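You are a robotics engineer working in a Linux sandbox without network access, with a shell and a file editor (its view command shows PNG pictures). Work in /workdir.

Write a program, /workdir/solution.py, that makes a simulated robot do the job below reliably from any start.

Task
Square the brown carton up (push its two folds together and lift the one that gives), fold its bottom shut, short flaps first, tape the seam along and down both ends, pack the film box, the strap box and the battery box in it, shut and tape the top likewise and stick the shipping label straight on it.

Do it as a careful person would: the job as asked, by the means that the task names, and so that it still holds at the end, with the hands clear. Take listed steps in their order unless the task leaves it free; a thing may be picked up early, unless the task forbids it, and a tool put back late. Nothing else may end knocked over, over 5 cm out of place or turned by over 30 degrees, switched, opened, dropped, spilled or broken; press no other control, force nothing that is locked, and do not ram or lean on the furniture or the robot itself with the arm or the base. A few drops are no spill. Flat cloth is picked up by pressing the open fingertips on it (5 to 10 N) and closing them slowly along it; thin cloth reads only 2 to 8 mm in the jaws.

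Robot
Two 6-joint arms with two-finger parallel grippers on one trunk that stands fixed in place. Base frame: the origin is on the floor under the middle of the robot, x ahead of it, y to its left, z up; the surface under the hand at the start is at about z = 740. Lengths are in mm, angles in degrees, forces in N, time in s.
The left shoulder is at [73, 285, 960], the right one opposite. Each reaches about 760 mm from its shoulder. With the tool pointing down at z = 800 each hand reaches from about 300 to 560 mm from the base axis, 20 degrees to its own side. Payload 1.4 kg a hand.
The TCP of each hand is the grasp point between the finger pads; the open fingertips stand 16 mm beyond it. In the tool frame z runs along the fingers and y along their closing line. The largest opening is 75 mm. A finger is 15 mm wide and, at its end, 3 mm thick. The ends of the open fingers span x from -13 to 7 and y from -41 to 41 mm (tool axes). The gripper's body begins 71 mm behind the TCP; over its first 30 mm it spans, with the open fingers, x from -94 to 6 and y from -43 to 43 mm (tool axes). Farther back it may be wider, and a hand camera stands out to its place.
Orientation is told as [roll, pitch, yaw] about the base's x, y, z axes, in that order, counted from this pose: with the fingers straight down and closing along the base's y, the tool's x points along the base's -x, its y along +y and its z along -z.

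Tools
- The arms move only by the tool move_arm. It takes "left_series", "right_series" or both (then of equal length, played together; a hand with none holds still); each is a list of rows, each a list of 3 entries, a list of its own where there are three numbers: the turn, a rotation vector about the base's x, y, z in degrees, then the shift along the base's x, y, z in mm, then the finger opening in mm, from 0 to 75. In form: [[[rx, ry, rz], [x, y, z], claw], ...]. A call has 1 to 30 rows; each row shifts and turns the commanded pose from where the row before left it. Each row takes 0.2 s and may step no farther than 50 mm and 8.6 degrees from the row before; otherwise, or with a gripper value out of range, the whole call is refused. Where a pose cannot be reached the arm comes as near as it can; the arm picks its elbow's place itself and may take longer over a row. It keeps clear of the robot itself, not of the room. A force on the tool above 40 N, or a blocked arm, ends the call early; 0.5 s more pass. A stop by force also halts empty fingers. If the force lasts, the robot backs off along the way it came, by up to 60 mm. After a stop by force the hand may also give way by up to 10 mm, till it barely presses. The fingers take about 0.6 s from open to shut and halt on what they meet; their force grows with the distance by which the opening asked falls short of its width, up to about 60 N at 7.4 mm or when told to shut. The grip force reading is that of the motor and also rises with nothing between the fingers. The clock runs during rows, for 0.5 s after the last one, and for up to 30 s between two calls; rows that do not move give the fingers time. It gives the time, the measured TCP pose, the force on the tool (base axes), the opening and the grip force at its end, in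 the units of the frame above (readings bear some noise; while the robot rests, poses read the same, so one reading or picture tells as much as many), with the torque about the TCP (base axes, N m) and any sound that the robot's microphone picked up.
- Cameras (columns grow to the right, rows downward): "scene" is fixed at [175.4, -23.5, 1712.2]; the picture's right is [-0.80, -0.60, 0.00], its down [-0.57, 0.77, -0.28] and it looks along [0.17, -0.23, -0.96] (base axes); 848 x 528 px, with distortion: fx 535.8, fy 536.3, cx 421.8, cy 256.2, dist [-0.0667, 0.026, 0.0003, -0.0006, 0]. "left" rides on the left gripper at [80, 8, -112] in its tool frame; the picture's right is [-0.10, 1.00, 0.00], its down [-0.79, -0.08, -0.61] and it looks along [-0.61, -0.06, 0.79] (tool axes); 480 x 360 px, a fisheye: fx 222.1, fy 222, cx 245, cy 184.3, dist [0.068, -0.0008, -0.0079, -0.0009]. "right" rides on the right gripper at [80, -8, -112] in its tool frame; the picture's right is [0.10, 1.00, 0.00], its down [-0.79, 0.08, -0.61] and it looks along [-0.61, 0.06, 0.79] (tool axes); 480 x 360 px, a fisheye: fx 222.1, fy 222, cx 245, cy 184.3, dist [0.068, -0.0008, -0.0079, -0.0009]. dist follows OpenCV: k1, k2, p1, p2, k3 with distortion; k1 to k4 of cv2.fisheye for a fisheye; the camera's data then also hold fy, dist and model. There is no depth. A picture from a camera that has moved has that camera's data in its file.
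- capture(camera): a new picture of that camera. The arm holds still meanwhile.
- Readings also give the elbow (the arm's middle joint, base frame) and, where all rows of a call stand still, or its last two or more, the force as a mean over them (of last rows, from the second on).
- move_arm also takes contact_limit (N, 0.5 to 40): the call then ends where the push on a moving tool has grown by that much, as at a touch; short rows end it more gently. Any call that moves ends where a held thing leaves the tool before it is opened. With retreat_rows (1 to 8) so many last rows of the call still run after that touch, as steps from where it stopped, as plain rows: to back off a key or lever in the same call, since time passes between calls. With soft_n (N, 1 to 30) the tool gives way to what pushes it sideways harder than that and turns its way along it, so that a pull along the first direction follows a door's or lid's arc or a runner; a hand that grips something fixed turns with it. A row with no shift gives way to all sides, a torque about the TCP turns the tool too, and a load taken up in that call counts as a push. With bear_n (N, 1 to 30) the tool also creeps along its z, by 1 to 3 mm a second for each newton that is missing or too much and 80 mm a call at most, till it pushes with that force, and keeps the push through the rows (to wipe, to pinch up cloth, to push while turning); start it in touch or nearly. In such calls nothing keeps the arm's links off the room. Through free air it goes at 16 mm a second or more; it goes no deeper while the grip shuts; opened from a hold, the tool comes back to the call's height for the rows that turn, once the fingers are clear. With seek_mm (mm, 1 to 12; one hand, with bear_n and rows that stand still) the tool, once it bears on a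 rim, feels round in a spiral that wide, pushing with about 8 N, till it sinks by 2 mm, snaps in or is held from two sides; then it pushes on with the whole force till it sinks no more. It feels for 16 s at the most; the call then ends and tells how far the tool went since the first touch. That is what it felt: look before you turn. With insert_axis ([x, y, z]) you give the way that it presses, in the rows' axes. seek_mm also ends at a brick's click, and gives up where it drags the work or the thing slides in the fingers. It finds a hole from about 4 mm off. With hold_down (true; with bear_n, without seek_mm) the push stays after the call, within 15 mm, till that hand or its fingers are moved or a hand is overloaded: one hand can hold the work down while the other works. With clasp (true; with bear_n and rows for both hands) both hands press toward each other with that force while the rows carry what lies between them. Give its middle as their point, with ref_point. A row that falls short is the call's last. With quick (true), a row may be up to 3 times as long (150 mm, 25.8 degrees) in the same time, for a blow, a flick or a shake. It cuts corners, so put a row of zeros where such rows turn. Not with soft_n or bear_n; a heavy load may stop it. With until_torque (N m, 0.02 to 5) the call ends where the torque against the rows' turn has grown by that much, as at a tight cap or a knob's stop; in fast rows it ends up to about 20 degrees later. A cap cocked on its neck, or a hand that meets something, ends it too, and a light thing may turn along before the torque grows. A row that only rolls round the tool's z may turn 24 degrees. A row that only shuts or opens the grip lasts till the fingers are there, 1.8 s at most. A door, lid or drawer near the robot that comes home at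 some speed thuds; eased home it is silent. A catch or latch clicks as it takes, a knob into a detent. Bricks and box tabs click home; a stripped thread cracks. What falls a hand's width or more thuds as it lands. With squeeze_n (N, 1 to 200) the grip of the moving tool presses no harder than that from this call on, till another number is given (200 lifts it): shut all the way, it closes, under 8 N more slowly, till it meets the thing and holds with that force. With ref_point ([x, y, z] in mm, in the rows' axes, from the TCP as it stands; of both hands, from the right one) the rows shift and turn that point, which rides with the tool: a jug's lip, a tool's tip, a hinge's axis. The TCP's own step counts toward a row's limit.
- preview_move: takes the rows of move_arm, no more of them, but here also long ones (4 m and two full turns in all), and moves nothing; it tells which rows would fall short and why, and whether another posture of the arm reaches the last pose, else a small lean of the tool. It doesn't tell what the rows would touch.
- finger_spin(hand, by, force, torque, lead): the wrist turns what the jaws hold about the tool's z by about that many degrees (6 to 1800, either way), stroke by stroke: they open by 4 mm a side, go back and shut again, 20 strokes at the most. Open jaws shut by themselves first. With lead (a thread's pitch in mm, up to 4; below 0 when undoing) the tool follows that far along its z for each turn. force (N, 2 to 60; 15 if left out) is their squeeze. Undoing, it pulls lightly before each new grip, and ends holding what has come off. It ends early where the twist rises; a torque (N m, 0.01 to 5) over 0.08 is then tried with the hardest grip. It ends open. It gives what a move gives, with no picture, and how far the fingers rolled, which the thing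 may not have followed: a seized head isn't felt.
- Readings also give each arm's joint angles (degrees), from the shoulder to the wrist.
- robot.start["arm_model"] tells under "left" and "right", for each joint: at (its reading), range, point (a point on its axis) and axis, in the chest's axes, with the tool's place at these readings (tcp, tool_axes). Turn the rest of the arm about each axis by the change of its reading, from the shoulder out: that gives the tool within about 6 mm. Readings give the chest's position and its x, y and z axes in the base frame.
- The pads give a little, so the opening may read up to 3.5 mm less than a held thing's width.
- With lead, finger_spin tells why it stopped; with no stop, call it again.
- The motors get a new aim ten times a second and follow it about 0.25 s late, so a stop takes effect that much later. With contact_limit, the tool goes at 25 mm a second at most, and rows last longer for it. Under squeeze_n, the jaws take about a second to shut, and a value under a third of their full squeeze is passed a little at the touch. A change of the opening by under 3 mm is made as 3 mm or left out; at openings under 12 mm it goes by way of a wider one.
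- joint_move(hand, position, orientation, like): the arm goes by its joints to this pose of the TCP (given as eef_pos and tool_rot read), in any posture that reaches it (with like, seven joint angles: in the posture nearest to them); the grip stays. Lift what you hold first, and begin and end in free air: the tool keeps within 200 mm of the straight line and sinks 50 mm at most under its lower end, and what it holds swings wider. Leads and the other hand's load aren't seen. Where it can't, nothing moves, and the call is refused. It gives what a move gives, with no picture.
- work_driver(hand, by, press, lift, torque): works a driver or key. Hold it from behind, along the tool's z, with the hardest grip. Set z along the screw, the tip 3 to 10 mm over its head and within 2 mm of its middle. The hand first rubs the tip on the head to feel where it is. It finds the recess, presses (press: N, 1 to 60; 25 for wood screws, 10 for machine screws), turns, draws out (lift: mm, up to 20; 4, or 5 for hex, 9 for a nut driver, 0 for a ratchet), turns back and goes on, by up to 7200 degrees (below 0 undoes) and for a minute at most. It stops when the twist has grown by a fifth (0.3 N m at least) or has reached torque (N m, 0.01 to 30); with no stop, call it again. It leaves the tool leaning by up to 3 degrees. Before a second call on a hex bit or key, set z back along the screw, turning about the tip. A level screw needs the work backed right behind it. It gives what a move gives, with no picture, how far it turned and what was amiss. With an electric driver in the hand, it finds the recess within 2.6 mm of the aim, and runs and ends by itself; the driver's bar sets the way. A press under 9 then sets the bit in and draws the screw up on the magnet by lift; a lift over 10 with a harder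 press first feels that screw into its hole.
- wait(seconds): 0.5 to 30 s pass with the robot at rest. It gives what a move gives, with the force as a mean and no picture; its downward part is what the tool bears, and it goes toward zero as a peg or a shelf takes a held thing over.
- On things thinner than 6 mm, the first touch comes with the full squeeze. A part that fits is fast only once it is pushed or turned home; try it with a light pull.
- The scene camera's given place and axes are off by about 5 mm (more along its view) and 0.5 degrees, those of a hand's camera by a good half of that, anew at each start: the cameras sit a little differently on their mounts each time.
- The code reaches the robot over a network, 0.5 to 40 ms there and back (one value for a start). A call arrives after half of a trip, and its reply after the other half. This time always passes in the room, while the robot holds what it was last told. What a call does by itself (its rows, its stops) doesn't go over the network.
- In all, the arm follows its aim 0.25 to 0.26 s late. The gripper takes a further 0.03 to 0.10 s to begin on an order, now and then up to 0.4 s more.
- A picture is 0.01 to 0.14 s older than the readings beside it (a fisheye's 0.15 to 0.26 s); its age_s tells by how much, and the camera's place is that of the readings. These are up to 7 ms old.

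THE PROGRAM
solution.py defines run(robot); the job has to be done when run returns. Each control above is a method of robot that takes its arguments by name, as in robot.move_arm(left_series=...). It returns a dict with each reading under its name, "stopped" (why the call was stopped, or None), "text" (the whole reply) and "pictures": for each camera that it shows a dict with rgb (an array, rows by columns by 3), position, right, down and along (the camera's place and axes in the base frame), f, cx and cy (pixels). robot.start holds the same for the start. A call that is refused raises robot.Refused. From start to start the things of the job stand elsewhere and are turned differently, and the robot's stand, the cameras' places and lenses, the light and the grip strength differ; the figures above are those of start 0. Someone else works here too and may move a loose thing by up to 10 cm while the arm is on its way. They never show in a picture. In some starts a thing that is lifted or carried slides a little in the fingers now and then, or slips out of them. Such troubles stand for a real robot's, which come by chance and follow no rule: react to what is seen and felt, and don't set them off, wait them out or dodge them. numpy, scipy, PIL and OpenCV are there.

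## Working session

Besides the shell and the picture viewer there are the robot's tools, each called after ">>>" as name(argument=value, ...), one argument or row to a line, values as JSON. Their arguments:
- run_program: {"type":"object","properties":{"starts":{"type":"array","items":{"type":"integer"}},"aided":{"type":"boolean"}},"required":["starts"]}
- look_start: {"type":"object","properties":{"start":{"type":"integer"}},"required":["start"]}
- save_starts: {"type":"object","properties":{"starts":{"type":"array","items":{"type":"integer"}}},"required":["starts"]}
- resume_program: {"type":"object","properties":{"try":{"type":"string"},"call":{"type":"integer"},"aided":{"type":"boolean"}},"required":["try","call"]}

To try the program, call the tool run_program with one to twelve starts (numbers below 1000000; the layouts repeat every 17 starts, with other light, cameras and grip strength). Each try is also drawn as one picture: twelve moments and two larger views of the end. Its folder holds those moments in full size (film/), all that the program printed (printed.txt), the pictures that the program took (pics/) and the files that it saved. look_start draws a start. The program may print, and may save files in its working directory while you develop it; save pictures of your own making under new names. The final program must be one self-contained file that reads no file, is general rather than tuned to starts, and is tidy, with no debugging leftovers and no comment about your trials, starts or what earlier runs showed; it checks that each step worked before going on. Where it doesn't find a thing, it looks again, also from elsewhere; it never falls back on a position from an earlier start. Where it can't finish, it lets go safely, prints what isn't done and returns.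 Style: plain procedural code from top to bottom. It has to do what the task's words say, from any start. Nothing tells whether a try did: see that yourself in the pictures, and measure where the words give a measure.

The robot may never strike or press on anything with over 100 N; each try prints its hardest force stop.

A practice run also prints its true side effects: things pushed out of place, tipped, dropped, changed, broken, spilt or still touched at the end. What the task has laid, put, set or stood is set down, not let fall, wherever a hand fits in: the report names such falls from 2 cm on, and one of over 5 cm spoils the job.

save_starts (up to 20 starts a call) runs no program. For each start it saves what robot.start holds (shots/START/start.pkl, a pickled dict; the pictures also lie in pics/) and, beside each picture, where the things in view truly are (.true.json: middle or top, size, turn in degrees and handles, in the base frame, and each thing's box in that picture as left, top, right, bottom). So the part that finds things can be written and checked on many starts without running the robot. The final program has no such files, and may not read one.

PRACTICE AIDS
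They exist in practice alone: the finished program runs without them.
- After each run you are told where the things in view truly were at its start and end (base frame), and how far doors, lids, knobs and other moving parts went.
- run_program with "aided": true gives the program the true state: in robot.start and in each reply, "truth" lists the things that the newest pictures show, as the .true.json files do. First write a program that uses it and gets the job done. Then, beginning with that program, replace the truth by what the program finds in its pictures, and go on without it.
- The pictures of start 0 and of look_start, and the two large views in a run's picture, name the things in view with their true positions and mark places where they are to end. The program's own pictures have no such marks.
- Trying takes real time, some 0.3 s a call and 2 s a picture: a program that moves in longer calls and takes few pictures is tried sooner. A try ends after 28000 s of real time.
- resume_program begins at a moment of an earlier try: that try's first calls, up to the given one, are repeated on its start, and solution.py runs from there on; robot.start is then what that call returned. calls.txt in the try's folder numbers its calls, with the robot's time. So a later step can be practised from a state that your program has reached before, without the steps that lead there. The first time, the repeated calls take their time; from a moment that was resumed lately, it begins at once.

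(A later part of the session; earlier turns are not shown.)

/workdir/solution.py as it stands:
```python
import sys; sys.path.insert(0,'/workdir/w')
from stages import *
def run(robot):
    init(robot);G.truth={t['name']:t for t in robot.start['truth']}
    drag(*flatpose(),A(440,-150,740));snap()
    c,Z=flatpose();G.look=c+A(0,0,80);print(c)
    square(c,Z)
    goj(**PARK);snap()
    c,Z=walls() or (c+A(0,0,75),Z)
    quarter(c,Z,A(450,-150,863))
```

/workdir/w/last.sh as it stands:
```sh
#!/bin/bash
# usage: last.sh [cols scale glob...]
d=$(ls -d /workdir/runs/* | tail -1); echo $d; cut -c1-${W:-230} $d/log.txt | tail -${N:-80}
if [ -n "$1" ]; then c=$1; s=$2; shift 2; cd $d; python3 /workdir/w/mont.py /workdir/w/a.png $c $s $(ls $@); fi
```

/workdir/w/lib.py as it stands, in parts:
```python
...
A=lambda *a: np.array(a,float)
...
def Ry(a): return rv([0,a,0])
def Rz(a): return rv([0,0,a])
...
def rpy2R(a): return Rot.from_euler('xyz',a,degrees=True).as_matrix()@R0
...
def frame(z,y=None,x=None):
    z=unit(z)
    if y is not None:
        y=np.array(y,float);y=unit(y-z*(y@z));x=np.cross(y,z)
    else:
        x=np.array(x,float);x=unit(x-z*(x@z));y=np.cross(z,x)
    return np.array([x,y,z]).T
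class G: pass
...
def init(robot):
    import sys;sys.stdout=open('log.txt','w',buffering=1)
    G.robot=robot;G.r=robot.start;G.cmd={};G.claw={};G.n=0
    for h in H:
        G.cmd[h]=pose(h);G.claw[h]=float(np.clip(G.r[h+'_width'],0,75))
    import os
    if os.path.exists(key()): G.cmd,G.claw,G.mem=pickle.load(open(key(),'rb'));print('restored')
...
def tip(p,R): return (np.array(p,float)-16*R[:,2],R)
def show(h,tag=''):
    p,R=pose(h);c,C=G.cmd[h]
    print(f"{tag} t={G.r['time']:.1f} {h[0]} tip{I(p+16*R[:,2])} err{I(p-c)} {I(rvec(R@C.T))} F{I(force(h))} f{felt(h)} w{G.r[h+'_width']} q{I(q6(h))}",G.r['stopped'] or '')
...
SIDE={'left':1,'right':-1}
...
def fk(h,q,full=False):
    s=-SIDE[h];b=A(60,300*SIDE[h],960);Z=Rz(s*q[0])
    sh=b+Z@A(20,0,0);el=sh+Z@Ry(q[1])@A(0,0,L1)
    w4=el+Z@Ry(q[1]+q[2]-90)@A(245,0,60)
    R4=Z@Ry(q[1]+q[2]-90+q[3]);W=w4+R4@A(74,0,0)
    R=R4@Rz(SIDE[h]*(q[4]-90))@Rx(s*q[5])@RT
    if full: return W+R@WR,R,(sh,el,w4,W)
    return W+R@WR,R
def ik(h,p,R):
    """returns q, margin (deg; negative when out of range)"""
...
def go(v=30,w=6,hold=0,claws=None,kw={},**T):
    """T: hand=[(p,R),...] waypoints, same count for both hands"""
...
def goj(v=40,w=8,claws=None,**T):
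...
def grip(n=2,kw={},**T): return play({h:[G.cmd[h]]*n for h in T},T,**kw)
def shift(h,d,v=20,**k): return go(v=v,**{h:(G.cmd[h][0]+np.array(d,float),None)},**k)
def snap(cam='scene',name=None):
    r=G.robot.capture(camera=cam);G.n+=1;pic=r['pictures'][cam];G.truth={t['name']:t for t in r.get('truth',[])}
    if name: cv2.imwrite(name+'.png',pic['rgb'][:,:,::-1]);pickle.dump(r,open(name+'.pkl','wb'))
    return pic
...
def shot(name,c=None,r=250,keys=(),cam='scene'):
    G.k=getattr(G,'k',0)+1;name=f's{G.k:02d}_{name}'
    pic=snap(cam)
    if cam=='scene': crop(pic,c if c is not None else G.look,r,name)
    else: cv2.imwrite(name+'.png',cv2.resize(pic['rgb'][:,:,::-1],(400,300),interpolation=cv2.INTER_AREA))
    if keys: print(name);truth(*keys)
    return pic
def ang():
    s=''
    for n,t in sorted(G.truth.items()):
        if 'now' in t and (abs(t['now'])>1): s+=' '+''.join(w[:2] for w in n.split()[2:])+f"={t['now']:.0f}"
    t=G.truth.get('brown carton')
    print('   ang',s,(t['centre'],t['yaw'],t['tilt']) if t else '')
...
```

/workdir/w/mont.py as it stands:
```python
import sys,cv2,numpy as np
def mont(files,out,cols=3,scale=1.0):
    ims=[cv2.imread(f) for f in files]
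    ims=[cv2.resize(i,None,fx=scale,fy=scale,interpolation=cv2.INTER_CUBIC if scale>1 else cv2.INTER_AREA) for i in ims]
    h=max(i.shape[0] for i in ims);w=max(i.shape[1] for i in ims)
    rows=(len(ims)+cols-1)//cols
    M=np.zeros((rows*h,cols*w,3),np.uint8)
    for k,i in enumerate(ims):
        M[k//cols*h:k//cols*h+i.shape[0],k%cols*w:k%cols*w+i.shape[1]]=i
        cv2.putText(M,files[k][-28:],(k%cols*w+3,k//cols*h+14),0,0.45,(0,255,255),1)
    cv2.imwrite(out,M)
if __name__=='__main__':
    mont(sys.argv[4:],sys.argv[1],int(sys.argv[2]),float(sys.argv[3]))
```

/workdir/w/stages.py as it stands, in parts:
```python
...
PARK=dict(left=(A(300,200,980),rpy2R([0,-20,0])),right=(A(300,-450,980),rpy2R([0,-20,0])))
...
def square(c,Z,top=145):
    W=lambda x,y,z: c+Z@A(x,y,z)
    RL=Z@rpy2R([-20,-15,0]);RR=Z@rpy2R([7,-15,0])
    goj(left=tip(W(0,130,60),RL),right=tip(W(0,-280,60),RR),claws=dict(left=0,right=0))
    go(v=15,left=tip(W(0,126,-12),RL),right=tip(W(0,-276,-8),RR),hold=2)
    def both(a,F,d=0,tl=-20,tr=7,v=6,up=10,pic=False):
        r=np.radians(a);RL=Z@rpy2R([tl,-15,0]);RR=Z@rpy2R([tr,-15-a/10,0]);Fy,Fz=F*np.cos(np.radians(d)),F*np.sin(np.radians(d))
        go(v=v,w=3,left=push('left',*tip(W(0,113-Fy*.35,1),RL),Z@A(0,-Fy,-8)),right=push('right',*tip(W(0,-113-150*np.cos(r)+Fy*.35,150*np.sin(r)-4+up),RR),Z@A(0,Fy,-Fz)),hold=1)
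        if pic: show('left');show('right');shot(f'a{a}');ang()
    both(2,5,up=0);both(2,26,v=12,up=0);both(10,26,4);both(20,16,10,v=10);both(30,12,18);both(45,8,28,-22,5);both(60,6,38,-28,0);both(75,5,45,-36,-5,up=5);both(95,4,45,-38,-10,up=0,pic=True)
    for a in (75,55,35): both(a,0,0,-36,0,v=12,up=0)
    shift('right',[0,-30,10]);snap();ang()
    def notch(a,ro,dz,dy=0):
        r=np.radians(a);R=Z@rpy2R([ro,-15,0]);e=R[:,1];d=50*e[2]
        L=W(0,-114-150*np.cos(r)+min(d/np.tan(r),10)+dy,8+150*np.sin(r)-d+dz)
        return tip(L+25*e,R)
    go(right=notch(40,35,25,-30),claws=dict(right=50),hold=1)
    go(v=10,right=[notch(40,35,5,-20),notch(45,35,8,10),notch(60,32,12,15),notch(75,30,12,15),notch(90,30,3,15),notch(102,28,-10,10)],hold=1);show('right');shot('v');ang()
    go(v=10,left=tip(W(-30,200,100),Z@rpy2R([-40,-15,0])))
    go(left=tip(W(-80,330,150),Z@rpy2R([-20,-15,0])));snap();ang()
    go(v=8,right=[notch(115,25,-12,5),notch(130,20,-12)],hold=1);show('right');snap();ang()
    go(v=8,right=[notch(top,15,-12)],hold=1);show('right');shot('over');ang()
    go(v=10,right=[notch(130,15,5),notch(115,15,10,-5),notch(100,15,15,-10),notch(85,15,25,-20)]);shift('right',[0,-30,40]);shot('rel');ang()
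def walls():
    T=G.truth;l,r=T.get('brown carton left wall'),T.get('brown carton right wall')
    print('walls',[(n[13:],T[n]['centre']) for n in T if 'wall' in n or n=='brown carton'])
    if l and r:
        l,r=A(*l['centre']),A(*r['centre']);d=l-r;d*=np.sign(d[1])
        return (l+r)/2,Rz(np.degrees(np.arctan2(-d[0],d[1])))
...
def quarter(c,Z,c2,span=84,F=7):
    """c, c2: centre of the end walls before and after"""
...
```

View /workdir/w/a.png

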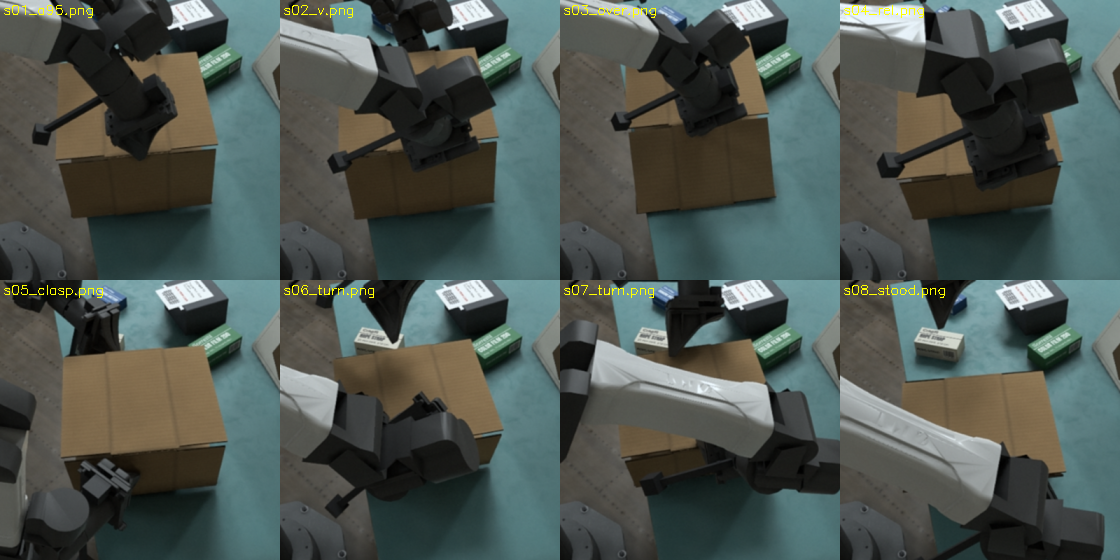

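```bash
cd /workdir
cat > w/t7.py <<'E'
import sys; sys.path.insert(0,'/workdir/w')
from lib import *
def P(hinge,phi,a,sg,off):
    f=Ry(phi)@A(1,0,0);R=frame(f*np.cos(np.radians(a))+A(0,1,0)*np.sin(np.radians(a)),y=sg*(Ry(phi)@A(0,0,1)))
    return hinge-52*f+A(0,off,0),R
def ok(h,T):
    q,m=ik(h,*T);W=fk(h,q,True)[2]
    return m>5 and all(w[0]>200 or w[2]>990 for w in W[2:])
for h in H:
  for cx in (400,430,460):
    row=f'{h} {cx}: '
    for cy in (-80,-150,-220,-300):
        best=[]
        for a in range(-45,46,15):
            for sg in (1,-1):
                s=[p for p in range(0,70,5) if ok(h,P(A(cx-51,cy,896),p,a,sg,0))]
                e=[p for p in range(40,115,5) if ok(h,P(A(cx+77,cy,917),p,a,sg,0))]
                if s and e: best.append((max(e)-min(s),min(s),max(e),a,sg))
        row+=f' {cy}:'+(str(max(best)[1:]) if best else '-')
    print(row)
E
python3 w/t7.py
```

```text
left 400:  -80:(30, 90, -45, 1) -150:(30, 80, -45, 1) -220:(30, 65, -45, 1) -300:(30, 40, -45, 1)
left 430:  -80:(30, 85, -45, 1) -150:(30, 70, -45, 1) -220:(30, 60, -45, 1) -300:-
left 460:  -80:(25, 75, -45, 1) -150:(25, 65, -45, 1) -220:(25, 50, -45, 1) -300:-
right 400:  -80:(35, 105, 45, 1) -150:(35, 100, 45, 1) -220:(25, 90, 45, 1) -300:(10, 80, 45, 1)
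right 430:  -80:(30, 100, 45, 1) -150:(30, 95, 45, 1) -220:(25, 90, 45, 1) -300:(10, 80, 45, 1)
right 460:  -80:(20, 95, 45, 1) -150:(20, 90, 45, 1) -220:(15, 85, 45, 1) -300:(5, 75, 45, 1)
```

```bash
cd /workdir; sed -i 's/for a in range(-45,46,15):/for a in (-35,-20,-10,0,10,20,35):/; s/for sg in (1,-1):/for sg in [g for g in (1,-1) if g*a<=20]:/' w/t7.py; python3 w/t7.py
```

```text
left 400:  -80:(30, 80, -35, 1) -150:(30, 70, -35, 1) -220:(30, 55, -35, 1) -300:-
left 430:  -80:(30, 75, -35, 1) -150:(30, 65, -35, 1) -220:(30, 50, -35, 1) -300:-
left 460:  -80:(20, 70, -35, 1) -150:(20, 60, -35, 1) -220:(20, 45, -35, 1) -300:-
right 400:  -80:(30, 95, 35, -1) -150:(35, 95, 35, -1) -220:(35, 90, 20, -1) -300:(30, 85, 20, 1)
right 430:  -80:(25, 90, 20, 1) -150:(25, 85, 20, -1) -220:(30, 85, 10, -1) -300:(25, 85, 20, 1)
right 460:  -80:(20, 85, 35, -1) -150:(25, 85, 10, 1) -220:(20, 80, 0, -1) -300:(20, 80, 20, 1)
```

```bash
cd /workdir; python3 - <<'E'
s=open('w/stages.py').read()
a=s.index("    go(v=8,right=[notch(top,15,-12)]");b=s.index("def walls")
s=s[:a]+'''    for w in (0,25,0):
        go(v=8,right=[notch(135,15,-18)],hold=1);show('right');snap();ang()
        if w: G.robot.wait(seconds=w)
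        go(v=10,right=[notch(130,15,5),notch(115,15,10,-5),notch(100,15,15,-10),notch(80,25,25,-25)],hold=2);snap();ang()
        if w==0 and G.mem.get('x'): break
        G.mem['x']=1
        go(v=10,right=[notch(82,30,0,-5),notch(90,30,-10,10),notch(102,28,-12,10),notch(115,25,-12,5),notch(130,20,-12)])
    shift('right',[0,-30,40]);shot('rel');ang()
def flapR(Z,phi,a=20):
    F=Z@Ry(phi);return frame(F@Rz(a)@A(1,0,0),y=F@A(0,0,1))
def stand(c,Z,c2,p0=35,p1=80):
    """c: footprint centre of the lying tube, c2: where it is to stand"""
    hg=c+Z@A(-51,0,156);at=lambda hg,Z,phi,m=None:(hg-Z@Ry(phi if m is None else m)@A(54,0,0),flapR(Z,phi))
    p,R=at(hg,Z,p0,0)
    goj(right=(p-60*R[:,2]+A(0,0,20),R),claws=dict(right=75))
    go(v=15,right=(p+A(0,0,-5),R),hold=1);show('right');shot('pre')
    for w,m,dz in ((40,5,0),(24,15,5),(14,25,8),(0,35,12)): go(right=at(hg+A(0,0,dz),Z,p0,m),claws=dict(right=w),hold=1)
    grip(right=0);show('right');shot('pinch');ang()
    E=c2+A(-79,0,0);I3=np.eye(3)
    hinge=lambda al: E+Ry(al)@A(-177,0,156)
    go(v=15,w=4,right=[at(hg+A(0,0,70),Z,55),at(hinge(60)+A(0,0,25),I3,p1)],hold=2);show('right');shot('hang');ang()
    go(v=10,right=[at(hinge(al)+A(0,0,-10),I3,p1) for al in (62,70,80,90)],hold=2);show('right');shot('down');ang()
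    grip(right=40);shift('right',-70*G.cmd['right'][1][:,2]);goj(**PARK);shot('stood');ang();walls()
'''+s[b:]
s=s.replace("    def notch(a,ro,dz,dy=0):\n        r=np.radians(a);R=Z@rpy2R([ro,-15,0]);e=R[:,1];d=50*e[2]\n        L=W(0,-114-150*np.cos(r)+min(d/np.tan(r),10)+dy,8+150*np.sin(r)-d+dz)","    def notch(a,ro,dz,dy=0):\n        r=np.radians(a);R=Z@rpy2R([ro,-15,0]);e=R[:,1];d=50*e[2]\n        L=W(0,-114-150*np.cos(r)+min(d/np.tan(r),10)+dy,8+150*np.sin(r)-d+dz)")
open('w/stages.py','w').write(s)
s=open('solution.py').read()
s=s.replace("    quarter(c,Z,A(450,-150,863))","    stand(A(c[0],c[1]+10,740),Z,A(450,-150,740))")
open('solution.py','w').write(s)
E
```

```text
(no output)
```

>>> run_program(
  starts=[15],
  aided=true,
)

```text
start 15: the program ran to its end; ended at 132 s after 66 calls; force stops 0; side effects: none; picture: runs/020_start15/film.png
truly, at the start (base frame, mm): film box middle [684.0, 59.0, 759.0], turned 25.0 degrees; brown carton inside top [466.0, -91.0, 818.0], turned -99.0 degrees; strap box middle [438.0, 132.0, 760.0], turned -30.0 degrees; battery box middle [488.0, 291.0, 755.0], turned -56.0 degrees; shipping label middle [651.0, 192.0, 815.0], turned -80.0 degrees; brown carton front bottom flap middle [422.0, -84.0, 742.0], turned to 0.0 degrees (shut 90.0, open 0.0); brown carton left bottom flap middle [432.0, -50.0, 748.0], turned to 0.0 degrees (shut 90.0, open 0.0); brown carton back bottom flap middle [398.0, -232.0, 751.0], turned to 0.0 degrees (shut 90.0, open 0.0); brown carton right bottom flap middle [397.0, -268.0, 744.0], turned to -0.0 degrees (shut 90.0, open 0.0); brown carton left wall middle [516.0, -64.0, 748.0], turned to 2.0 degrees (shut 90.0, open 0.0); brown carton back wall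 middle [486.0, -246.0, 751.0], turned to 178.0 degrees (shut 90.0, open 0.0); brown carton right wall middle [481.0, -281.0, 744.0], turned to 2.0 degrees (shut 90.0, open 0.0); brown carton left top flap middle [599.0, -77.0, 748.0], turned to 0.0 degrees (shut 90.0, open 0.0); brown carton front top flap middle [598.0, -113.0, 742.0], turned to 0.0 degrees (shut 90.0, open 0.0); label feeder middle [676.0, 196.0, 777.0], turned -80.0 degrees; brown carton back top flap middle [574.0, -261.0, 751.0], turned to 0.0 degrees (shut 90.0, open 0.0)
truly, at the end (base frame, mm): brown carton middle [348.0, -152.0, 866.0], turned -89.0 degrees; film box middle [684.0, 59.0, 759.0], turned 25.0 degrees; brown carton inside top [424.0, -151.0, 911.0], turned -89.0 degrees; strap box middle [438.0, 132.0, 760.0], turned -30.0 degrees; battery box middle [488.0, 291.0, 755.0], turned -56.0 degrees; shipping label middle [651.0, 192.0, 815.0], turned -80.0 degrees; brown carton right bottom flap middle [425.0, -265.0, 951.0], turned to -0.0 degrees (shut 90.0, open 0.0); brown carton right wall middle [426.0, -265.0, 866.0], turned to 88.8 degrees (shut 90.0, open 0.0); brown carton left bottom flap middle [424.0, -41.0, 951.0], turned to -0.0 degrees (shut 90.0, open 0.0); brown carton left wall middle [424.0, -41.0, 866.0], turned to 88.8 degrees (shut 90.0, open 0.0); brown carton right top flap middle [425.0, -265.0, 782.0], turned to -0.0 degrees (shut 90.0, open 0.0); brown carton front bottom flap middle [348.0, -152.0, 955.0], turned to 0.1 degrees (shut 90.0, open 0.0); brown carton left top flap middle [424.0, -41.0, 782.0], turned to 0.6 degrees (shut 90.0, open 0.0); brown carton back bottom flap middle [498.0, -154.0, 955.0], turned to 4.6 degrees (shut 90.0, open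 0.0); brown carton front top flap middle [349.0, -152.0, 778.0], turned to 1.3 degrees (shut 90.0, open 0.0); red tape gun middle [564.0, -516.0, 769.0], turned 10.0 degrees
truly, parts that move: brown carton front bottom flap turns from 90 (shut) to 0 (open) degrees: 0 at the start, 0 to 0.1 on the way, 0.1 at the end; brown carton left bottom flap turns from 90 (shut) to 0 (open) degrees: 0 at the start, 0 to 0 on the way, -0 at the end; brown carton back bottom flap turns from 90 (shut) to 0 (open) degrees: 0 at the start, -14.3 to 23.2 on the way, 4.6 at the end; brown carton right bottom flap turns from 90 (shut) to 0 (open) degrees: -0 at the start, -0 to -0 on the way, -0 at the end; brown carton left wall turns from 90 (shut) to 0 (open) degrees: 2 at the start, 2 to 134.6 on the way, 88.8 at the end; brown carton back wall turns from 90 (shut) to 0 (open) degrees: 178 at the start, 45.4 to 178 on the way, 91.2 at the end; brown carton right wall turns from 90 (shut) to 0 (open) degrees: 2 at the start, 2 to 134.6 on the way, 88.8 at the end; brown carton left top flap turns from 90 (shut) to 0 (open) degrees: 0 at the start, 0 to 0.6 on the way, 0.6 at the end
```

```bash
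cd /workdir; W=190 w/last.sh 4 0.7 's*.png'
```

```text
/workdir/runs/020_start15
[ 466.8 -146.7  740. ]
 t=31.2 l tip[483 -30 740] err[28 -6 34] [-2 -5 2] F[2 2 8] f[-0.7 -4.6 -7.7] w0.0 q[27 58 79 15 63 24] 
 t=31.2 r tip[456 -240 884] err[2 -11 7] [-1 -2 0] F[-7 -4 0] f[-0.5  1.  -1.9] w0.0 q[14 19 102 38 105 18] 
   ang  bawa=84 lewa=96 riwa=96 
   ang  bawa=143 lewa=37 riwa=37 
 t=44.9 r tip[460 -204 883] err[2 -2 9] [2 -1 0] F[5 -3 6] f[ 1.5  1.4 -4.8] w50.7 q[1 24 99 38 62 8] 
   ang  bawa=79 lewa=101 riwa=101 
   ang  bawa=79 lewa=101 riwa=101 
 t=52.5 r tip[468 -150 859] err[4 3 16] [3 -2 1] F[-7 -2 3] f[ 1.1  0.4 -5.8] w50.5 q[11 27 99 32 73 17] 
   ang  bawa=54 lewa=126 riwa=126 ([467.0, -135.0, 742.0], -97.0, 0)
 t=53.8 r tip[470 -135 845] err[4 7 15] [3 -2 1] F[-5 0 3] f[ 0.7 -0.9 -5.1] w50.5 q[15 30 97 31 78 20] 
   ang  bawa=45 lewa=135 riwa=135 ([467.0, -135.0, 742.0], -97.0, 0)
   ang  bawa=101 lewa=79 riwa=79 
 t=64.3 r tip[471 -134 847] err[5 8 17] [4 -3 1] F[-4 -2 2] f[ 0.5 -0.9 -5.5] w50.5 q[15 29 97 31 78 21] 
   ang  bawa=47 lewa=133 riwa=133 ([470.0, -131.0, 742.0], -96.0, 0)
   ang  bawa=89 lewa=91 riwa=91 
 t=100.4 r tip[467 -135 846] err[2 7 15] [3 -2 1] F[-6 -2 2] f[ 0.8 -0.8 -5.4] w50.5 q[15 29 98 31 78 21] 
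   ang  bawa=46 lewa=134 riwa=134 ([467.0, -134.0, 742.0], -96.0, 0)
   ang  bawa=89 lewa=91 riwa=91 
   ang  bawa=89 lewa=91 riwa=91 
walls [('right wall', [454.0, -244.0, 819.0]), ('left wall', [479.0, -22.0, 819.0]), ('back wall', [467.0, -132.0, 895.0])]
 t=114.2 r tip[370 -110 882] err[-5 -2 0] [0 1 0] F[-3 1 3] f[11.2  7.3 -6.6] w75.0 q[31 -5 164 -35 101 111] 
 t=118.7 r tip[389 -108 942] err[4 0 11] [1 -3 0] F[0 1 -3] f[ 3.5  2.8 -4.3] w2.9 q[29 -16 157 -22 100 109] 
   ang  babofl=-14 bawa=87 lewa=93 riwa=93 ([457.0, -131.0, 761.0], -95.0, 12)
 t=122.2 r tip[407 -148 1031] err[-4 -3 -3] [-1 0 0] F[-7 1 -5] f[-0.6  0.4  0.6] w2.7 q[9 8 88 71 73 100] 
   ang  babofl=-6 bawa=93 lewa=87 riwa=87 ([294.0, -158.0, 869.0], -88.0, 69)
 t=126.7 r tip[517 -143 973] err[-4 1 27] [1 -2 0] F[-7 0 5] f[ 2.1  3.5 -6.2] w2.7 q[7 31 71 63 71 98] 
   ang  babofl=23 batofl=10 bawa=91 frtofl=1 lewa=89 riwa=89 ([369.0, -155.0, 887.0], -88.0, 99)
   ang  babofl=5 frtofl=1 lewa=89 riwa=89 ([348.0, -152.0, 866.0], -89.0, 90)
walls [('', [348.0, -152.0, 866.0]), ('right wall', [426.0, -265.0, 866.0]), ('left wall', [424.0, -41.0, 866.0])]
```

View /workdir/w/a.png

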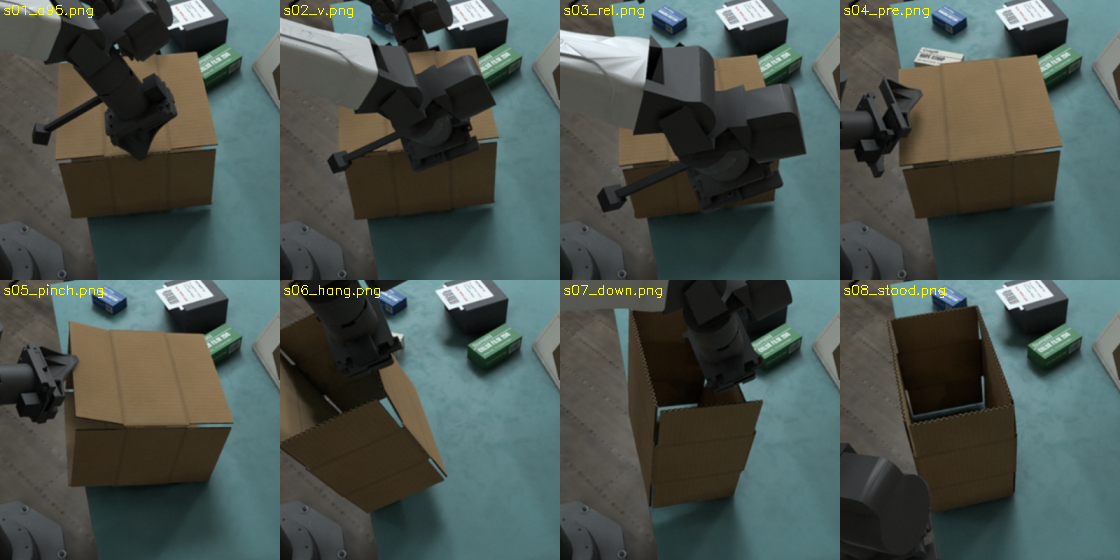

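```bash
cd /workdir
python3 - <<'E'
s=open('w/stages.py').read()
a=s.index("    for w in (0,25,0):");b=s.index("def flapR")
s=s[:a]+'''    go(v=8,right=[notch(135,15,-20)],hold=1);show('right');snap();ang();G.robot.wait(seconds=20)
    go(v=10,right=[notch(130,15,5),notch(115,15,10,-5),notch(100,15,15,-10),notch(80,25,25,-25)],hold=2)
    shift('right',[0,-30,40]);snap();ang()
'''+s[b:]
s=s.replace("hinge(60)+A(0,0,25)","hinge(68)+A(0,0,25)").replace("for al in (62,70,80,90)","for al in (69,78,88)")
s=s.replace(";shot('pre')","").replace(";shot('pinch')","").replace(";shot('hang')",";snap()").replace(";shot('down')",";snap()").replace(",pic=True)",")").replace(";shot('v')",";snap()")
s+='''
def leanR(h,Z,ro=35,pi=-20): return Z@rpy2R([-SIDE[h]*ro,pi,0])
def foldshort(c,Z,zh):
    """c footprint centre, zh height of the long flaps' hinges"""
    W=lambda x,y,z: c+Z@A(x,y,0)+A(0,0,z-c[2])
    def T(a,r=58,off=6,dz=0):
        s,co=np.sin(np.radians(a)),np.cos(np.radians(a))
        return {h:tip(W(0,SIDE[h]*(110-r*s+off*co),zh-4+r*co+off*s+dz),leanR(h,Z,25)) for h in H}
    goj(**T(-25,100),claws=dict(left=0,right=0))
    go(v=15,**T(-20,62,dz=-8))
    for a in (0,25,50,70,90,110,130,145): go(v=10,**T(a,dz=-8,r=58 if a<100 else 52))
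    show('left');show('right');shot('short');ang();G.robot.wait(seconds=5)
    go(v=10,**T(100,52,dz=10));go(v=15,**T(0,110));shot('short2');ang()
def foldlong(c,Z,zh,wait=10):
    W=lambda x,y,z: c+Z@A(x,y,0)+A(0,0,z-c[2])
    def T(a,r=55,dz=0):
        s,co=np.sin(np.radians(a)),np.cos(np.radians(a))
        return {h:tip(W(-SIDE[h]*(77-r*s+10*co),SIDE[h]*12,zh+r*co+4*s+dz),leanR(h,Z,38,-25)) for h in H}
    go(v=20,**T(-10,120))
    go(v=15,**T(-20,62,dz=-8));shot('long0')
    for a in (0,20,40,60,75,90): go(v=8,**T(a,dz=-12))
    show('left');show('right');shot('long');ang();G.robot.wait(seconds=wait)
    go(v=10,**T(60,55,10));go(v=15,**T(20,110));shot('long2');ang();walls()
'''
open('w/stages.py','w').write(s)
s=open('solution.py').read()
s+='''    c,Z=walls();c[2]=740;G.look=c+A(0,0,150)
    foldshort(c,Z,917)
    c,Z=walls() or (c,Z);c[2]=740
    foldlong(c,Z,917)
'''
open('solution.py','w').write(s)
E
```

```text
(no output)
```

>>> run_program(
  starts=[15],
  aided=true,
)

```text
start 15: the program ran to its end; ended at 150 s after 81 calls; force stops 0; side effects: order back bottom is still touched; order front bottom is still touched; picture: runs/021_start15/film.png
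truly, at the start (base frame, mm): film box middle [684.0, 59.0, 759.0], turned 25.0 degrees; brown carton inside top [466.0, -91.0, 818.0], turned -99.0 degrees; strap box middle [438.0, 132.0, 760.0], turned -30.0 degrees; battery box middle [488.0, 291.0, 755.0], turned -56.0 degrees; shipping label middle [651.0, 192.0, 815.0], turned -80.0 degrees; brown carton front bottom flap middle [422.0, -84.0, 742.0], turned to 0.0 degrees (shut 90.0, open 0.0); brown carton left bottom flap middle [432.0, -50.0, 748.0], turned to 0.0 degrees (shut 90.0, open 0.0); brown carton back bottom flap middle [398.0, -232.0, 751.0], turned to 0.0 degrees (shut 90.0, open 0.0); brown carton right bottom flap middle [397.0, -268.0, 744.0], turned to -0.0 degrees (shut 90.0, open 0.0); brown carton left wall middle [516.0, -64.0, 748.0], turned to 2.0 degrees (shut 90.0, open 0.0); brown carton back wall middle [486.0, -246.0, 751.0], turned to 178.0 degrees (shut 90.0, open 0.0); brown carton right wall middle [481.0, -281.0, 744.0], turned to 2.0 degrees (shut 90.0, open 0.0); brown carton left top flap middle [599.0, -77.0, 748.0], turned to 0.0 degrees (shut 90.0, open 0.0); brown carton front top flap middle [598.0, -113.0, 742.0], turned to 0.0 degrees (shut 90.0, open 0.0); label feeder middle [676.0, 196.0, 777.0], turned -80.0 degrees; brown carton back top flap middle [574.0, -261.0, 751.0], turned to 0.0 degrees (shut 90.0, open 0.0)
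truly, at the end (base frame, mm): brown carton middle [387.0, -138.0, 901.0], turned -112.0 degrees; film box middle [684.0, 59.0, 759.0], turned 25.0 degrees; brown carton inside top [450.0, -165.0, 958.0], turned -112.0 degrees; strap box middle [438.0, 132.0, 760.0], turned -30.0 degrees; battery box middle [488.0, 291.0, 755.0], turned -56.0 degrees; shipping label middle [651.0, 192.0, 815.0], turned -80.0 degrees; brown carton front bottom flap middle [380.0, -136.0, 989.0], turned to 10.1 degrees (shut 90.0, open 0.0); brown carton back bottom flap middle [508.0, -189.0, 1012.0], turned to 10.1 degrees (shut 90.0, open 0.0); brown carton right bottom flap middle [420.0, -234.0, 969.0], turned to 74.4 degrees (shut 90.0, open 0.0); brown carton back wall middle [528.0, -195.0, 926.0], turned to 90.1 degrees (shut 90.0, open 0.0); brown carton left bottom flap middle [477.0, -95.0, 971.0], turned to 74.5 degrees (shut 90.0, open 0.0); brown carton right wall middle [416.0, -271.0, 912.0], turned to 89.9 degrees (shut 90.0, open 0.0); brown carton left wall middle [500.0, -63.0, 915.0], turned to 89.9 degrees (shut 90.0, open 0.0); brown carton front top flap middle [401.0, -142.0, 813.0], turned to -0.5 degrees (shut 90.0, open 0.0); brown carton back top flap middle [541.0, -199.0, 838.0], turned to 1.1 degrees (shut 90.0, open 0.0); brown carton right top flap middle [429.0, -275.0, 828.0], turned to -0.0 degrees (shut 90.0, open 0.0)
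truly, parts that move: brown carton front bottom flap turns from 90 (shut) to 0 (open) degrees: 0 at the start, 0 to 10.4 on the way, 10.1 at the end; brown carton left bottom flap turns from 90 (shut) to 0 (open) degrees: 0 at the start, 0 to 124.3 on the way, 74.5 at the end; brown carton back bottom flap turns from 90 (shut) to 0 (open) degrees: 0 at the start, -17 to 16.1 on the way, 10.1 at the end; brown carton right bottom flap turns from 90 (shut) to 0 (open) degrees: -0 at the start, -0 to 122.4 on the way, 74.4 at the end; brown carton left wall turns from 90 (shut) to 0 (open) degrees: 2 at the start, 2 to 135 on the way, 89.9 at the end; brown carton back wall turns from 90 (shut) to 0 (open) degrees: 178 at the start, 45 to 178 on the way, 90.1 at the end; brown carton right wall turns from 90 (shut) to 0 (open) degrees: 2 at the start, 2 to 135 on the way, 89.9 at the end; brown carton left top flap turns from 90 (shut) to 0 (open) degrees: 0 at the start, 0 to 0 on the way, 0 at the end
```

```bash
cd /workdir; N=22 W=190 w/last.sh 4 0.7 's*.png'
```

```text
/workdir/runs/021_start15
   ang  bawa=87 lewa=93 riwa=93 
walls [('right wall', [450.0, -244.0, 819.0]), ('left wall', [478.0, -22.0, 819.0]), ('back wall', [465.0, -130.0, 895.0])]
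 t=88.5 r tip[371 -108 882] err[-2 -2 0] [0 1 0] F[-2 2 3] f[ 5.8  3.8 -3.3] w75.0 q[32 -5 164 -35 103 112] 
 t=93.0 r tip[386 -109 938] err[3 -1 7] [1 -3 -1] F[0 1 -4] f[ 1.   1.4 -3. ] w2.9 q[30 -16 158 -22 102 110] 
   ang  bawa=87 lewa=93 riwa=93 
 t=96.3 r tip[441 -146 1023] err[-2 -1 -2] [-1 0 0] F[-7 1 -5] f[-0.9  0.3  0.8] w2.7 q[8 15 80 71 73 99] 
   ang  babofl=-8 bawa=92 lewa=88 riwa=88 ([330.0, -156.0, 859.0], -88.0, 68)
 t=99.8 r tip[515 -143 976] err[0 1 25] [0 -4 0] F[-9 1 3] f[ 1.1  3.  -5.4] w2.7 q[7 29 73 62 72 97] 
   ang  babofl=16 batofl=4 bawa=91 lewa=89 riwa=89 ([376.0, -156.0, 866.0], -87.0, 90)
   ang  babofl=2 frtofl=2 lewa=89 riwa=89 ([359.0, -156.0, 866.0], -87.0, 90)
walls [('', [359.0, -156.0, 866.0]), ('right wall', [441.0, -266.0, 866.0]), ('left wall', [431.0, -42.0, 866.0])]
walls [('', [359.0, -156.0, 866.0]), ('right wall', [441.0, -266.0, 866.0]), ('left wall', [431.0, -42.0, 866.0])]
 t=116.7 l tip[439 -93 884] err[6 -14 18] [-3 -3 0] F[4 -4 4] f[-0.2  0.4 -2.2] w0.0 q[41 38 80 28 84 41] 
 t=116.7 r tip[445 -221 889] err[6 8 22] [2 -2 0] F[1 2 6] f[ 2.1  1.7 -7.7] w0.0 q[-1 18 105 35 62 -3] 
   ang  babofl=2 bawa=92 lebofl=124 lewa=88 ribofl=120 riwa=88 ([362.0, -157.0, 866.0], -87.0, 90)
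   ang  babofl=2 bawa=92 lebofl=73 lewa=88 ribofl=72 riwa=88 ([360.0, -155.0, 866.0], -87.0, 90)
walls [('', [360.0, -155.0, 866.0]), ('left wall', [431.0, -42.0, 866.0]), ('right wall', [443.0, -265.0, 866.0]), ('back wall', [514.0, -151.0, 866.0])]
 t=136.0 l tip[362 -152 962] err[-50 -8 52] [-4 5 -6] F[-16 12 15] f[ 10.  -12.6 -13.4] w0.0 q[48 28 83 25 74 45] 
 t=136.0 r tip[541 -186 959] err[77 -20 48] [-2 -21 -3] F[18 -3 8] f[-9.6  2.2 -5.7] w0.0 q[1 20 97 18 56 -1] 
   ang  babofl=9 batofl=6 bawa=90 frbofl=9 frtofl=-5 lebofl=73 lewa=90 ribofl=72 riwa=90 ([367.0, -158.0, 866.0], -96.0, 90)
   ang  babofl=10 batofl=1 bawa=90 frbofl=10 lebofl=74 lewa=90 ribofl=74 riwa=90 ([387.0, -138.0, 901.0], -112.0, 81)
walls [('', [387.0, -138.0, 901.0]), ('back wall', [528.0, -195.0, 926.0]), ('right wall', [416.0, -271.0, 912.0]), ('left wall', [500.0, -63.0, 915.0])]
```

View /workdir/w/a.png

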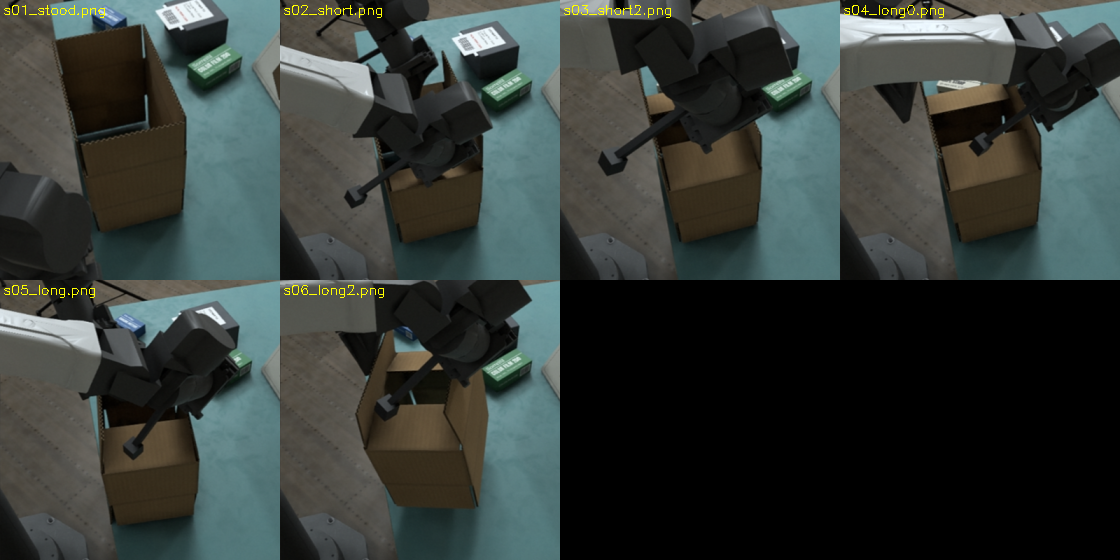

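```bash
cd /workdir; sed -n '50,64p' runs/021_start15/calls.txt | cut -c1-100; python3 - <<'E'
s=open('w/stages.py').read()
s=s.replace("""    for a in (0,25,50,70,90,110,130,145): go(v=10,**T(a,dz=-8,r=58 if a<100 else 52))
    show('left');show('right');shot('short');ang();G.robot.wait(seconds=5)""","""    for a in (0,25,50,70,90,110,130,145): go(v=10,**T(a,dz=-8 if a<100 else -22,r=58 if a<100 else 52))
    show('left');show('right');shot('short');ang();G.robot.wait(seconds=20)""")
open('w/stages.py','w').write(s)
E
cat > solution.py <<'E'
import sys; sys.path.insert(0,'/workdir/w')
from stages import *
def run(robot):
    init(robot);snap()
    c,Z=walls();c[2]=740;G.look=c+A(0,0,150)
    foldshort(c,Z,917)
    c,Z=walls() or (c,Z);c[2]=740
    foldlong(c,Z,917)
E
```

```text
50 102.2 s move_arm
51 105.2 s move_arm
52 105.2 s capture
53 107.1 s move_arm
54 108.4 s move_arm
55 109.5 s move_arm
56 110.6 s move_arm
57 111.7 s move_arm
58 112.8 s move_arm
59 113.9 s move_arm
60 114.8 s move_arm
61 115.8 s move_arm
62 116.7 s move_arm
63 116.7 s capture
64 122.2 s wait
```

>>> resume_program(
  try="021_start15",
  call=51,
  aided=true,
)

```text
start 15: the program ran to its end; ended at 165 s after 30 calls; force stops 0; side effects: none; picture: runs/022_start15/film.png
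truly, at the start (base frame, mm): film box middle [684.0, 59.0, 759.0], turned 25.0 degrees; brown carton inside top [466.0, -91.0, 818.0], turned -99.0 degrees; strap box middle [438.0, 132.0, 760.0], turned -30.0 degrees; battery box middle [488.0, 291.0, 755.0], turned -56.0 degrees; shipping label middle [651.0, 192.0, 815.0], turned -80.0 degrees; brown carton front bottom flap middle [422.0, -84.0, 742.0], turned to 0.0 degrees (shut 90.0, open 0.0); brown carton left bottom flap middle [432.0, -50.0, 748.0], turned to 0.0 degrees (shut 90.0, open 0.0); brown carton back bottom flap middle [398.0, -232.0, 751.0], turned to 0.0 degrees (shut 90.0, open 0.0); brown carton right bottom flap middle [397.0, -268.0, 744.0], turned to -0.0 degrees (shut 90.0, open 0.0); brown carton left wall middle [516.0, -64.0, 748.0], turned to 2.0 degrees (shut 90.0, open 0.0); brown carton back wall middle [486.0, -246.0, 751.0], turned to 178.0 degrees (shut 90.0, open 0.0); brown carton right wall middle [481.0, -281.0, 744.0], turned to 2.0 degrees (shut 90.0, open 0.0); brown carton left top flap middle [599.0, -77.0, 748.0], turned to 0.0 degrees (shut 90.0, open 0.0); brown carton front top flap middle [598.0, -113.0, 742.0], turned to 0.0 degrees (shut 90.0, open 0.0); label feeder middle [676.0, 196.0, 777.0], turned -80.0 degrees; brown carton back top flap middle [574.0, -261.0, 751.0], turned to 0.0 degrees (shut 90.0, open 0.0)
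truly, at the end (base frame, mm): brown carton middle [382.0, -137.0, 866.0], turned -109.0 degrees; film box middle [684.0, 59.0, 759.0], turned 25.0 degrees; brown carton inside top [455.0, -161.0, 911.0], turned -109.0 degrees; strap box middle [438.0, 132.0, 760.0], turned -30.0 degrees; battery box middle [488.0, 291.0, 755.0], turned -56.0 degrees; shipping label middle [651.0, 192.0, 815.0], turned -80.0 degrees; brown carton front bottom flap middle [391.0, -140.0, 954.0], turned to 14.6 degrees (shut 90.0, open 0.0); brown carton back bottom flap middle [515.0, -181.0, 953.0], turned to 20.3 degrees (shut 90.0, open 0.0); brown carton right bottom flap middle [431.0, -231.0, 919.0], turned to 81.6 degrees (shut 90.0, open 0.0); brown carton left bottom flap middle [478.0, -91.0, 918.0], turned to 82.3 degrees (shut 90.0, open 0.0); brown carton back wall middle [528.0, -185.0, 866.0], turned to 89.9 degrees (shut 90.0, open 0.0); brown carton left wall middle [490.0, -55.0, 866.0], turned to 90.1 degrees (shut 90.0, open 0.0); brown carton right wall middle [419.0, -267.0, 866.0], turned to 90.1 degrees (shut 90.0, open 0.0); brown carton front top flap middle [382.0, -137.0, 778.0], turned to 0.3 degrees (shut 90.0, open 0.0); brown carton left top flap middle [490.0, -55.0, 782.0], turned to 0.0 degrees (shut 90.0, open 0.0); brown carton right top flap middle [419.0, -267.0, 782.0], turned to -0.0 degrees (shut 90.0, open 0.0)
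truly, parts that move: brown carton front bottom flap turns from 90 (shut) to 0 (open) degrees: 0 at the start, 0 to 29.5 on the way, 14.6 at the end; brown carton left bottom flap turns from 90 (shut) to 0 (open) degrees: 0 at the start, 0 to 132.9 on the way, 82.3 at the end; brown carton back bottom flap turns from 90 (shut) to 0 (open) degrees: 0 at the start, -17 to 40.2 on the way, 20.3 at the end; brown carton right bottom flap turns from 90 (shut) to 0 (open) degrees: -0 at the start, -0 to 135.8 on the way, 81.6 at the end; brown carton left wall turns from 90 (shut) to 0 (open) degrees: 2 at the start, 2 to 135 on the way, 90.1 at the end; brown carton back wall turns from 90 (shut) to 0 (open) degrees: 178 at the start, 45 to 178 on the way, 89.9 at the end; brown carton right wall turns from 90 (shut) to 0 (open) degrees: 2 at the start, 2 to 135 on the way, 90.1 at the end; brown carton left top flap turns from 90 (shut) to 0 (open) degrees: 0 at the start, 0 to 0 on the way, 0 at the end
```

```bash
cd /workdir; N=22 W=190 w/last.sh 5 0.6 's*.png'
```

```text
/workdir/runs/022_start15
walls [('', [359.0, -156.0, 866.0]), ('right wall', [441.0, -266.0, 866.0]), ('left wall', [431.0, -42.0, 866.0])]
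 t=116.8 l tip[437 -93 876] err[4 -14 24] [-2 -3 1] F[2 -3 5] f[ 0.7 -1.7 -4.2] w0.0 q[42 38 81 27 85 42] 
 t=116.8 r tip[447 -226 873] err[6 3 21] [0 -5 2] F[1 2 6] f[ 1.   2.6 -7.2] w0.0 q[-1 18 109 30 63 -6] 
   ang  babofl=2 bawa=92 lebofl=131 lewa=88 ribofl=136 riwa=88 ([362.0, -159.0, 866.0], -87.0, 90)
   ang  babofl=2 bawa=91 frtofl=1 lebofl=80 lewa=89 ribofl=82 riwa=89 ([358.0, -158.0, 866.0], -88.0, 90)
walls [('', [358.0, -158.0, 866.0]), ('left wall', [431.0, -44.0, 866.0]), ('right wall', [439.0, -268.0, 866.0]), ('back wall', [511.0, -154.0, 866.0])]
 t=151.7 l tip[376 -148 954] err[-36 -3 45] [-2 3 -3] F[-13 10 13] f[  8.2 -12.8 -12.1] w0.0 q[47 30 82 26 77 44] 
 t=151.7 r tip[522 -188 955] err[60 -20 44] [-4 -20 -1] F[13 -3 8] f[-6.8  4.3 -6.7] w0.0 q[1 17 101 19 56 -3] 
   ang  babofl=22 batofl=8 bawa=90 frbofl=23 frtofl=-5 lebofl=82 lewa=90 ribofl=83 riwa=90 ([364.0, -155.0, 866.0], -96.0, 90)
   ang  babofl=20 bawa=90 frbofl=15 lebofl=82 lewa=90 ribofl=82 riwa=90 ([382.0, -137.0, 866.0], -109.0, 90)
walls [('', [382.0, -137.0, 866.0]), ('back wall', [528.0, -185.0, 866.0]), ('left wall', [490.0, -55.0, 866.0]), ('right wall', [419.0, -267.0, 866.0])]
```

View /workdir/w/a.png

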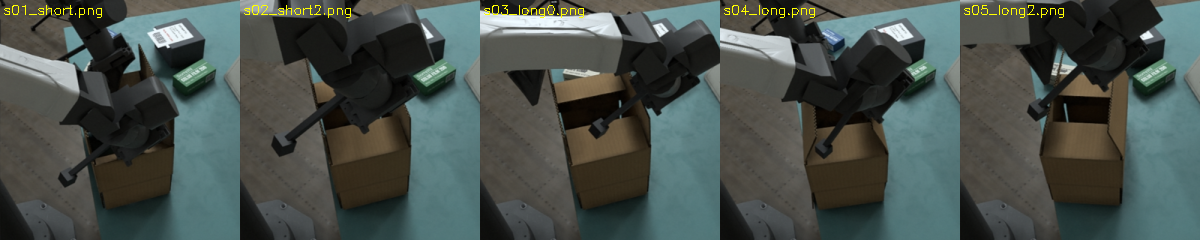

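```bash
cd /workdir; python3 - <<'E'
s=open('w/stages.py').read()
a=s.index("    def T(a,r=58,off=6");b=s.index("def foldlong")
s=s[:a]+'''    def T(a,r=58,off=6,dz=0,ro=25):
        s,co=np.sin(np.radians(a)),np.cos(np.radians(a))
        return {h:tip(W(0,SIDE[h]*(110-r*s+off*co),zh-4+r*co+off*s+dz),leanR(h,Z,ro)) for h in H}
    goj(**T(-25,100),claws=dict(left=0,right=0))
    go(v=15,**T(-20,62,dz=-8))
    for a in (0,25,50,70,90): go(v=10,**T(a,dz=-8))
    for a,ro in ((115,20),(135,12),(155,6)): go(v=10,**T(a,52,dz=-20,ro=ro))
    go(**T(155,52,dz=-20,ro=6),hold=4)
    show('left');show('right');shot('short');ang()
    go(v=10,**T(100,52,dz=10,ro=15));go(v=15,**T(0,110));shot('short2');ang()
'''+s[b:]
open('w/stages.py','w').write(s)
E
```

```text
(no output)
```

>>> resume_program(
  try="021_start15",
  call=51,
  aided=true,
)

```text
start 15: the program ran to its end; ended at 146 s after 30 calls; force stops 0; side effects: order back bottom is still touched; order front bottom is still touched; picture: runs/023_start15/film.png
truly, at the start (base frame, mm): film box middle [684.0, 59.0, 759.0], turned 25.0 degrees; brown carton inside top [466.0, -91.0, 818.0], turned -99.0 degrees; strap box middle [438.0, 132.0, 760.0], turned -30.0 degrees; battery box middle [488.0, 291.0, 755.0], turned -56.0 degrees; shipping label middle [651.0, 192.0, 815.0], turned -80.0 degrees; brown carton front bottom flap middle [422.0, -84.0, 742.0], turned to 0.0 degrees (shut 90.0, open 0.0); brown carton left bottom flap middle [432.0, -50.0, 748.0], turned to 0.0 degrees (shut 90.0, open 0.0); brown carton back bottom flap middle [398.0, -232.0, 751.0], turned to 0.0 degrees (shut 90.0, open 0.0); brown carton right bottom flap middle [397.0, -268.0, 744.0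], turned to -0.0 degrees (shut 90.0, open 0.0); brown carton left wall middle [516.0, -64.0, 748.0], turned to 2.0 degrees (shut 90.0, open 0.0); brown carton back wall middle [486.0, -246.0, 751.0], turned to 178.0 degrees (shut 90.0, open 0.0); brown carton right wall middle [481.0, -281.0, 744.0], turned to 2.0 degrees (shut 90.0, open 0.0); brown carton left top flap middle [599.0, -77.0, 748.0], turned to 0.0 degrees (shut 90.0, open 0.0); brown carton front top flap middle [598.0, -113.0, 742.0], turned to 0.0 degrees (shut 90.0, open 0.0); label feeder middle [676.0, 196.0, 777.0], turned -80.0 degrees; brown carton back top flap middle [574.0, -261.0, 751.0], turned to 0.0 degrees (shut 90.0, open 0.0)
truly, at the end (base frame, mm): brown carton middle [374.0, -145.0, 908.0], turned -112.0 degrees; film box middle [684.0, 59.0, 759.0], turned 25.0 degrees; brown carton inside top [441.0, -172.0, 959.0], turned -112.0 degrees; strap box middle [438.0, 132.0, 760.0], turned -30.0 degrees; battery box middle [488.0, 291.0, 755.0], turned -56.0 degrees; shipping label middle [651.0, 192.0, 815.0], turned -80.0 degrees; brown carton front bottom flap middle [373.0, -145.0, 996.0], turned to 10.3 degrees (shut 90.0, open 0.0); brown carton back bottom flap middle [501.0, -196.0, 1008.0], turned to 13.0 degrees (shut 90.0, open 0.0); brown carton right bottom flap middle [412.0, -241.0, 969.0], turned to 76.8 degrees (shut 90.0, open 0.0); brown carton back wall middle [516.0, -202.0, 921.0], turned to 89.7 degrees (shut 90.0, open 0.0); brown carton left bottom flap middle [469.0, -103.0, 967.0], turned to 81.6 degrees (shut 90.0, open 0.0); brown carton right wall middle [403.0, -277.0, 914.0], turned to 90.3 degrees (shut 90.0, open 0.0); brown carton left wall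 middle [487.0, -70.0, 915.0], turned to 90.3 degrees (shut 90.0, open 0.0); brown carton front top flap middle [381.0, -147.0, 819.0], turned to -0.2 degrees (shut 90.0, open 0.0); brown carton back top flap middle [523.0, -204.0, 832.0], turned to 0.9 degrees (shut 90.0, open 0.0); brown carton left top flap middle [494.0, -72.0, 830.0], turned to 0.0 degrees (shut 90.0, open 0.0)
truly, parts that move: brown carton front bottom flap turns from 90 (shut) to 0 (open) degrees: 0 at the start, 0 to 11.1 on the way, 10.3 at the end; brown carton left bottom flap turns from 90 (shut) to 0 (open) degrees: 0 at the start, 0 to 147.4 on the way, 81.6 at the end; brown carton back bottom flap turns from 90 (shut) to 0 (open) degrees: 0 at the start, 0 to 13.5 on the way, 13 at the end; brown carton right bottom flap turns from 90 (shut) to 0 (open) degrees: -0 at the start, -0 to 131.8 on the way, 76.8 at the end; brown carton left wall turns from 90 (shut) to 0 (open) degrees: 2 at the start, 2 to 90.6 on the way, 90.3 at the end; brown carton back wall turns from 90 (shut) to 0 (open) degrees: 178 at the start, 89.4 to 178 on the way, 89.7 at the end; brown carton right wall turns from 90 (shut) to 0 (open) degrees: 2 at the start, 2 to 90.6 on the way, 90.3 at the end; brown carton left top flap turns from 90 (shut) to 0 (open) degrees: 0 at the start, 0 to 0 on the way, 0 at the end
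```

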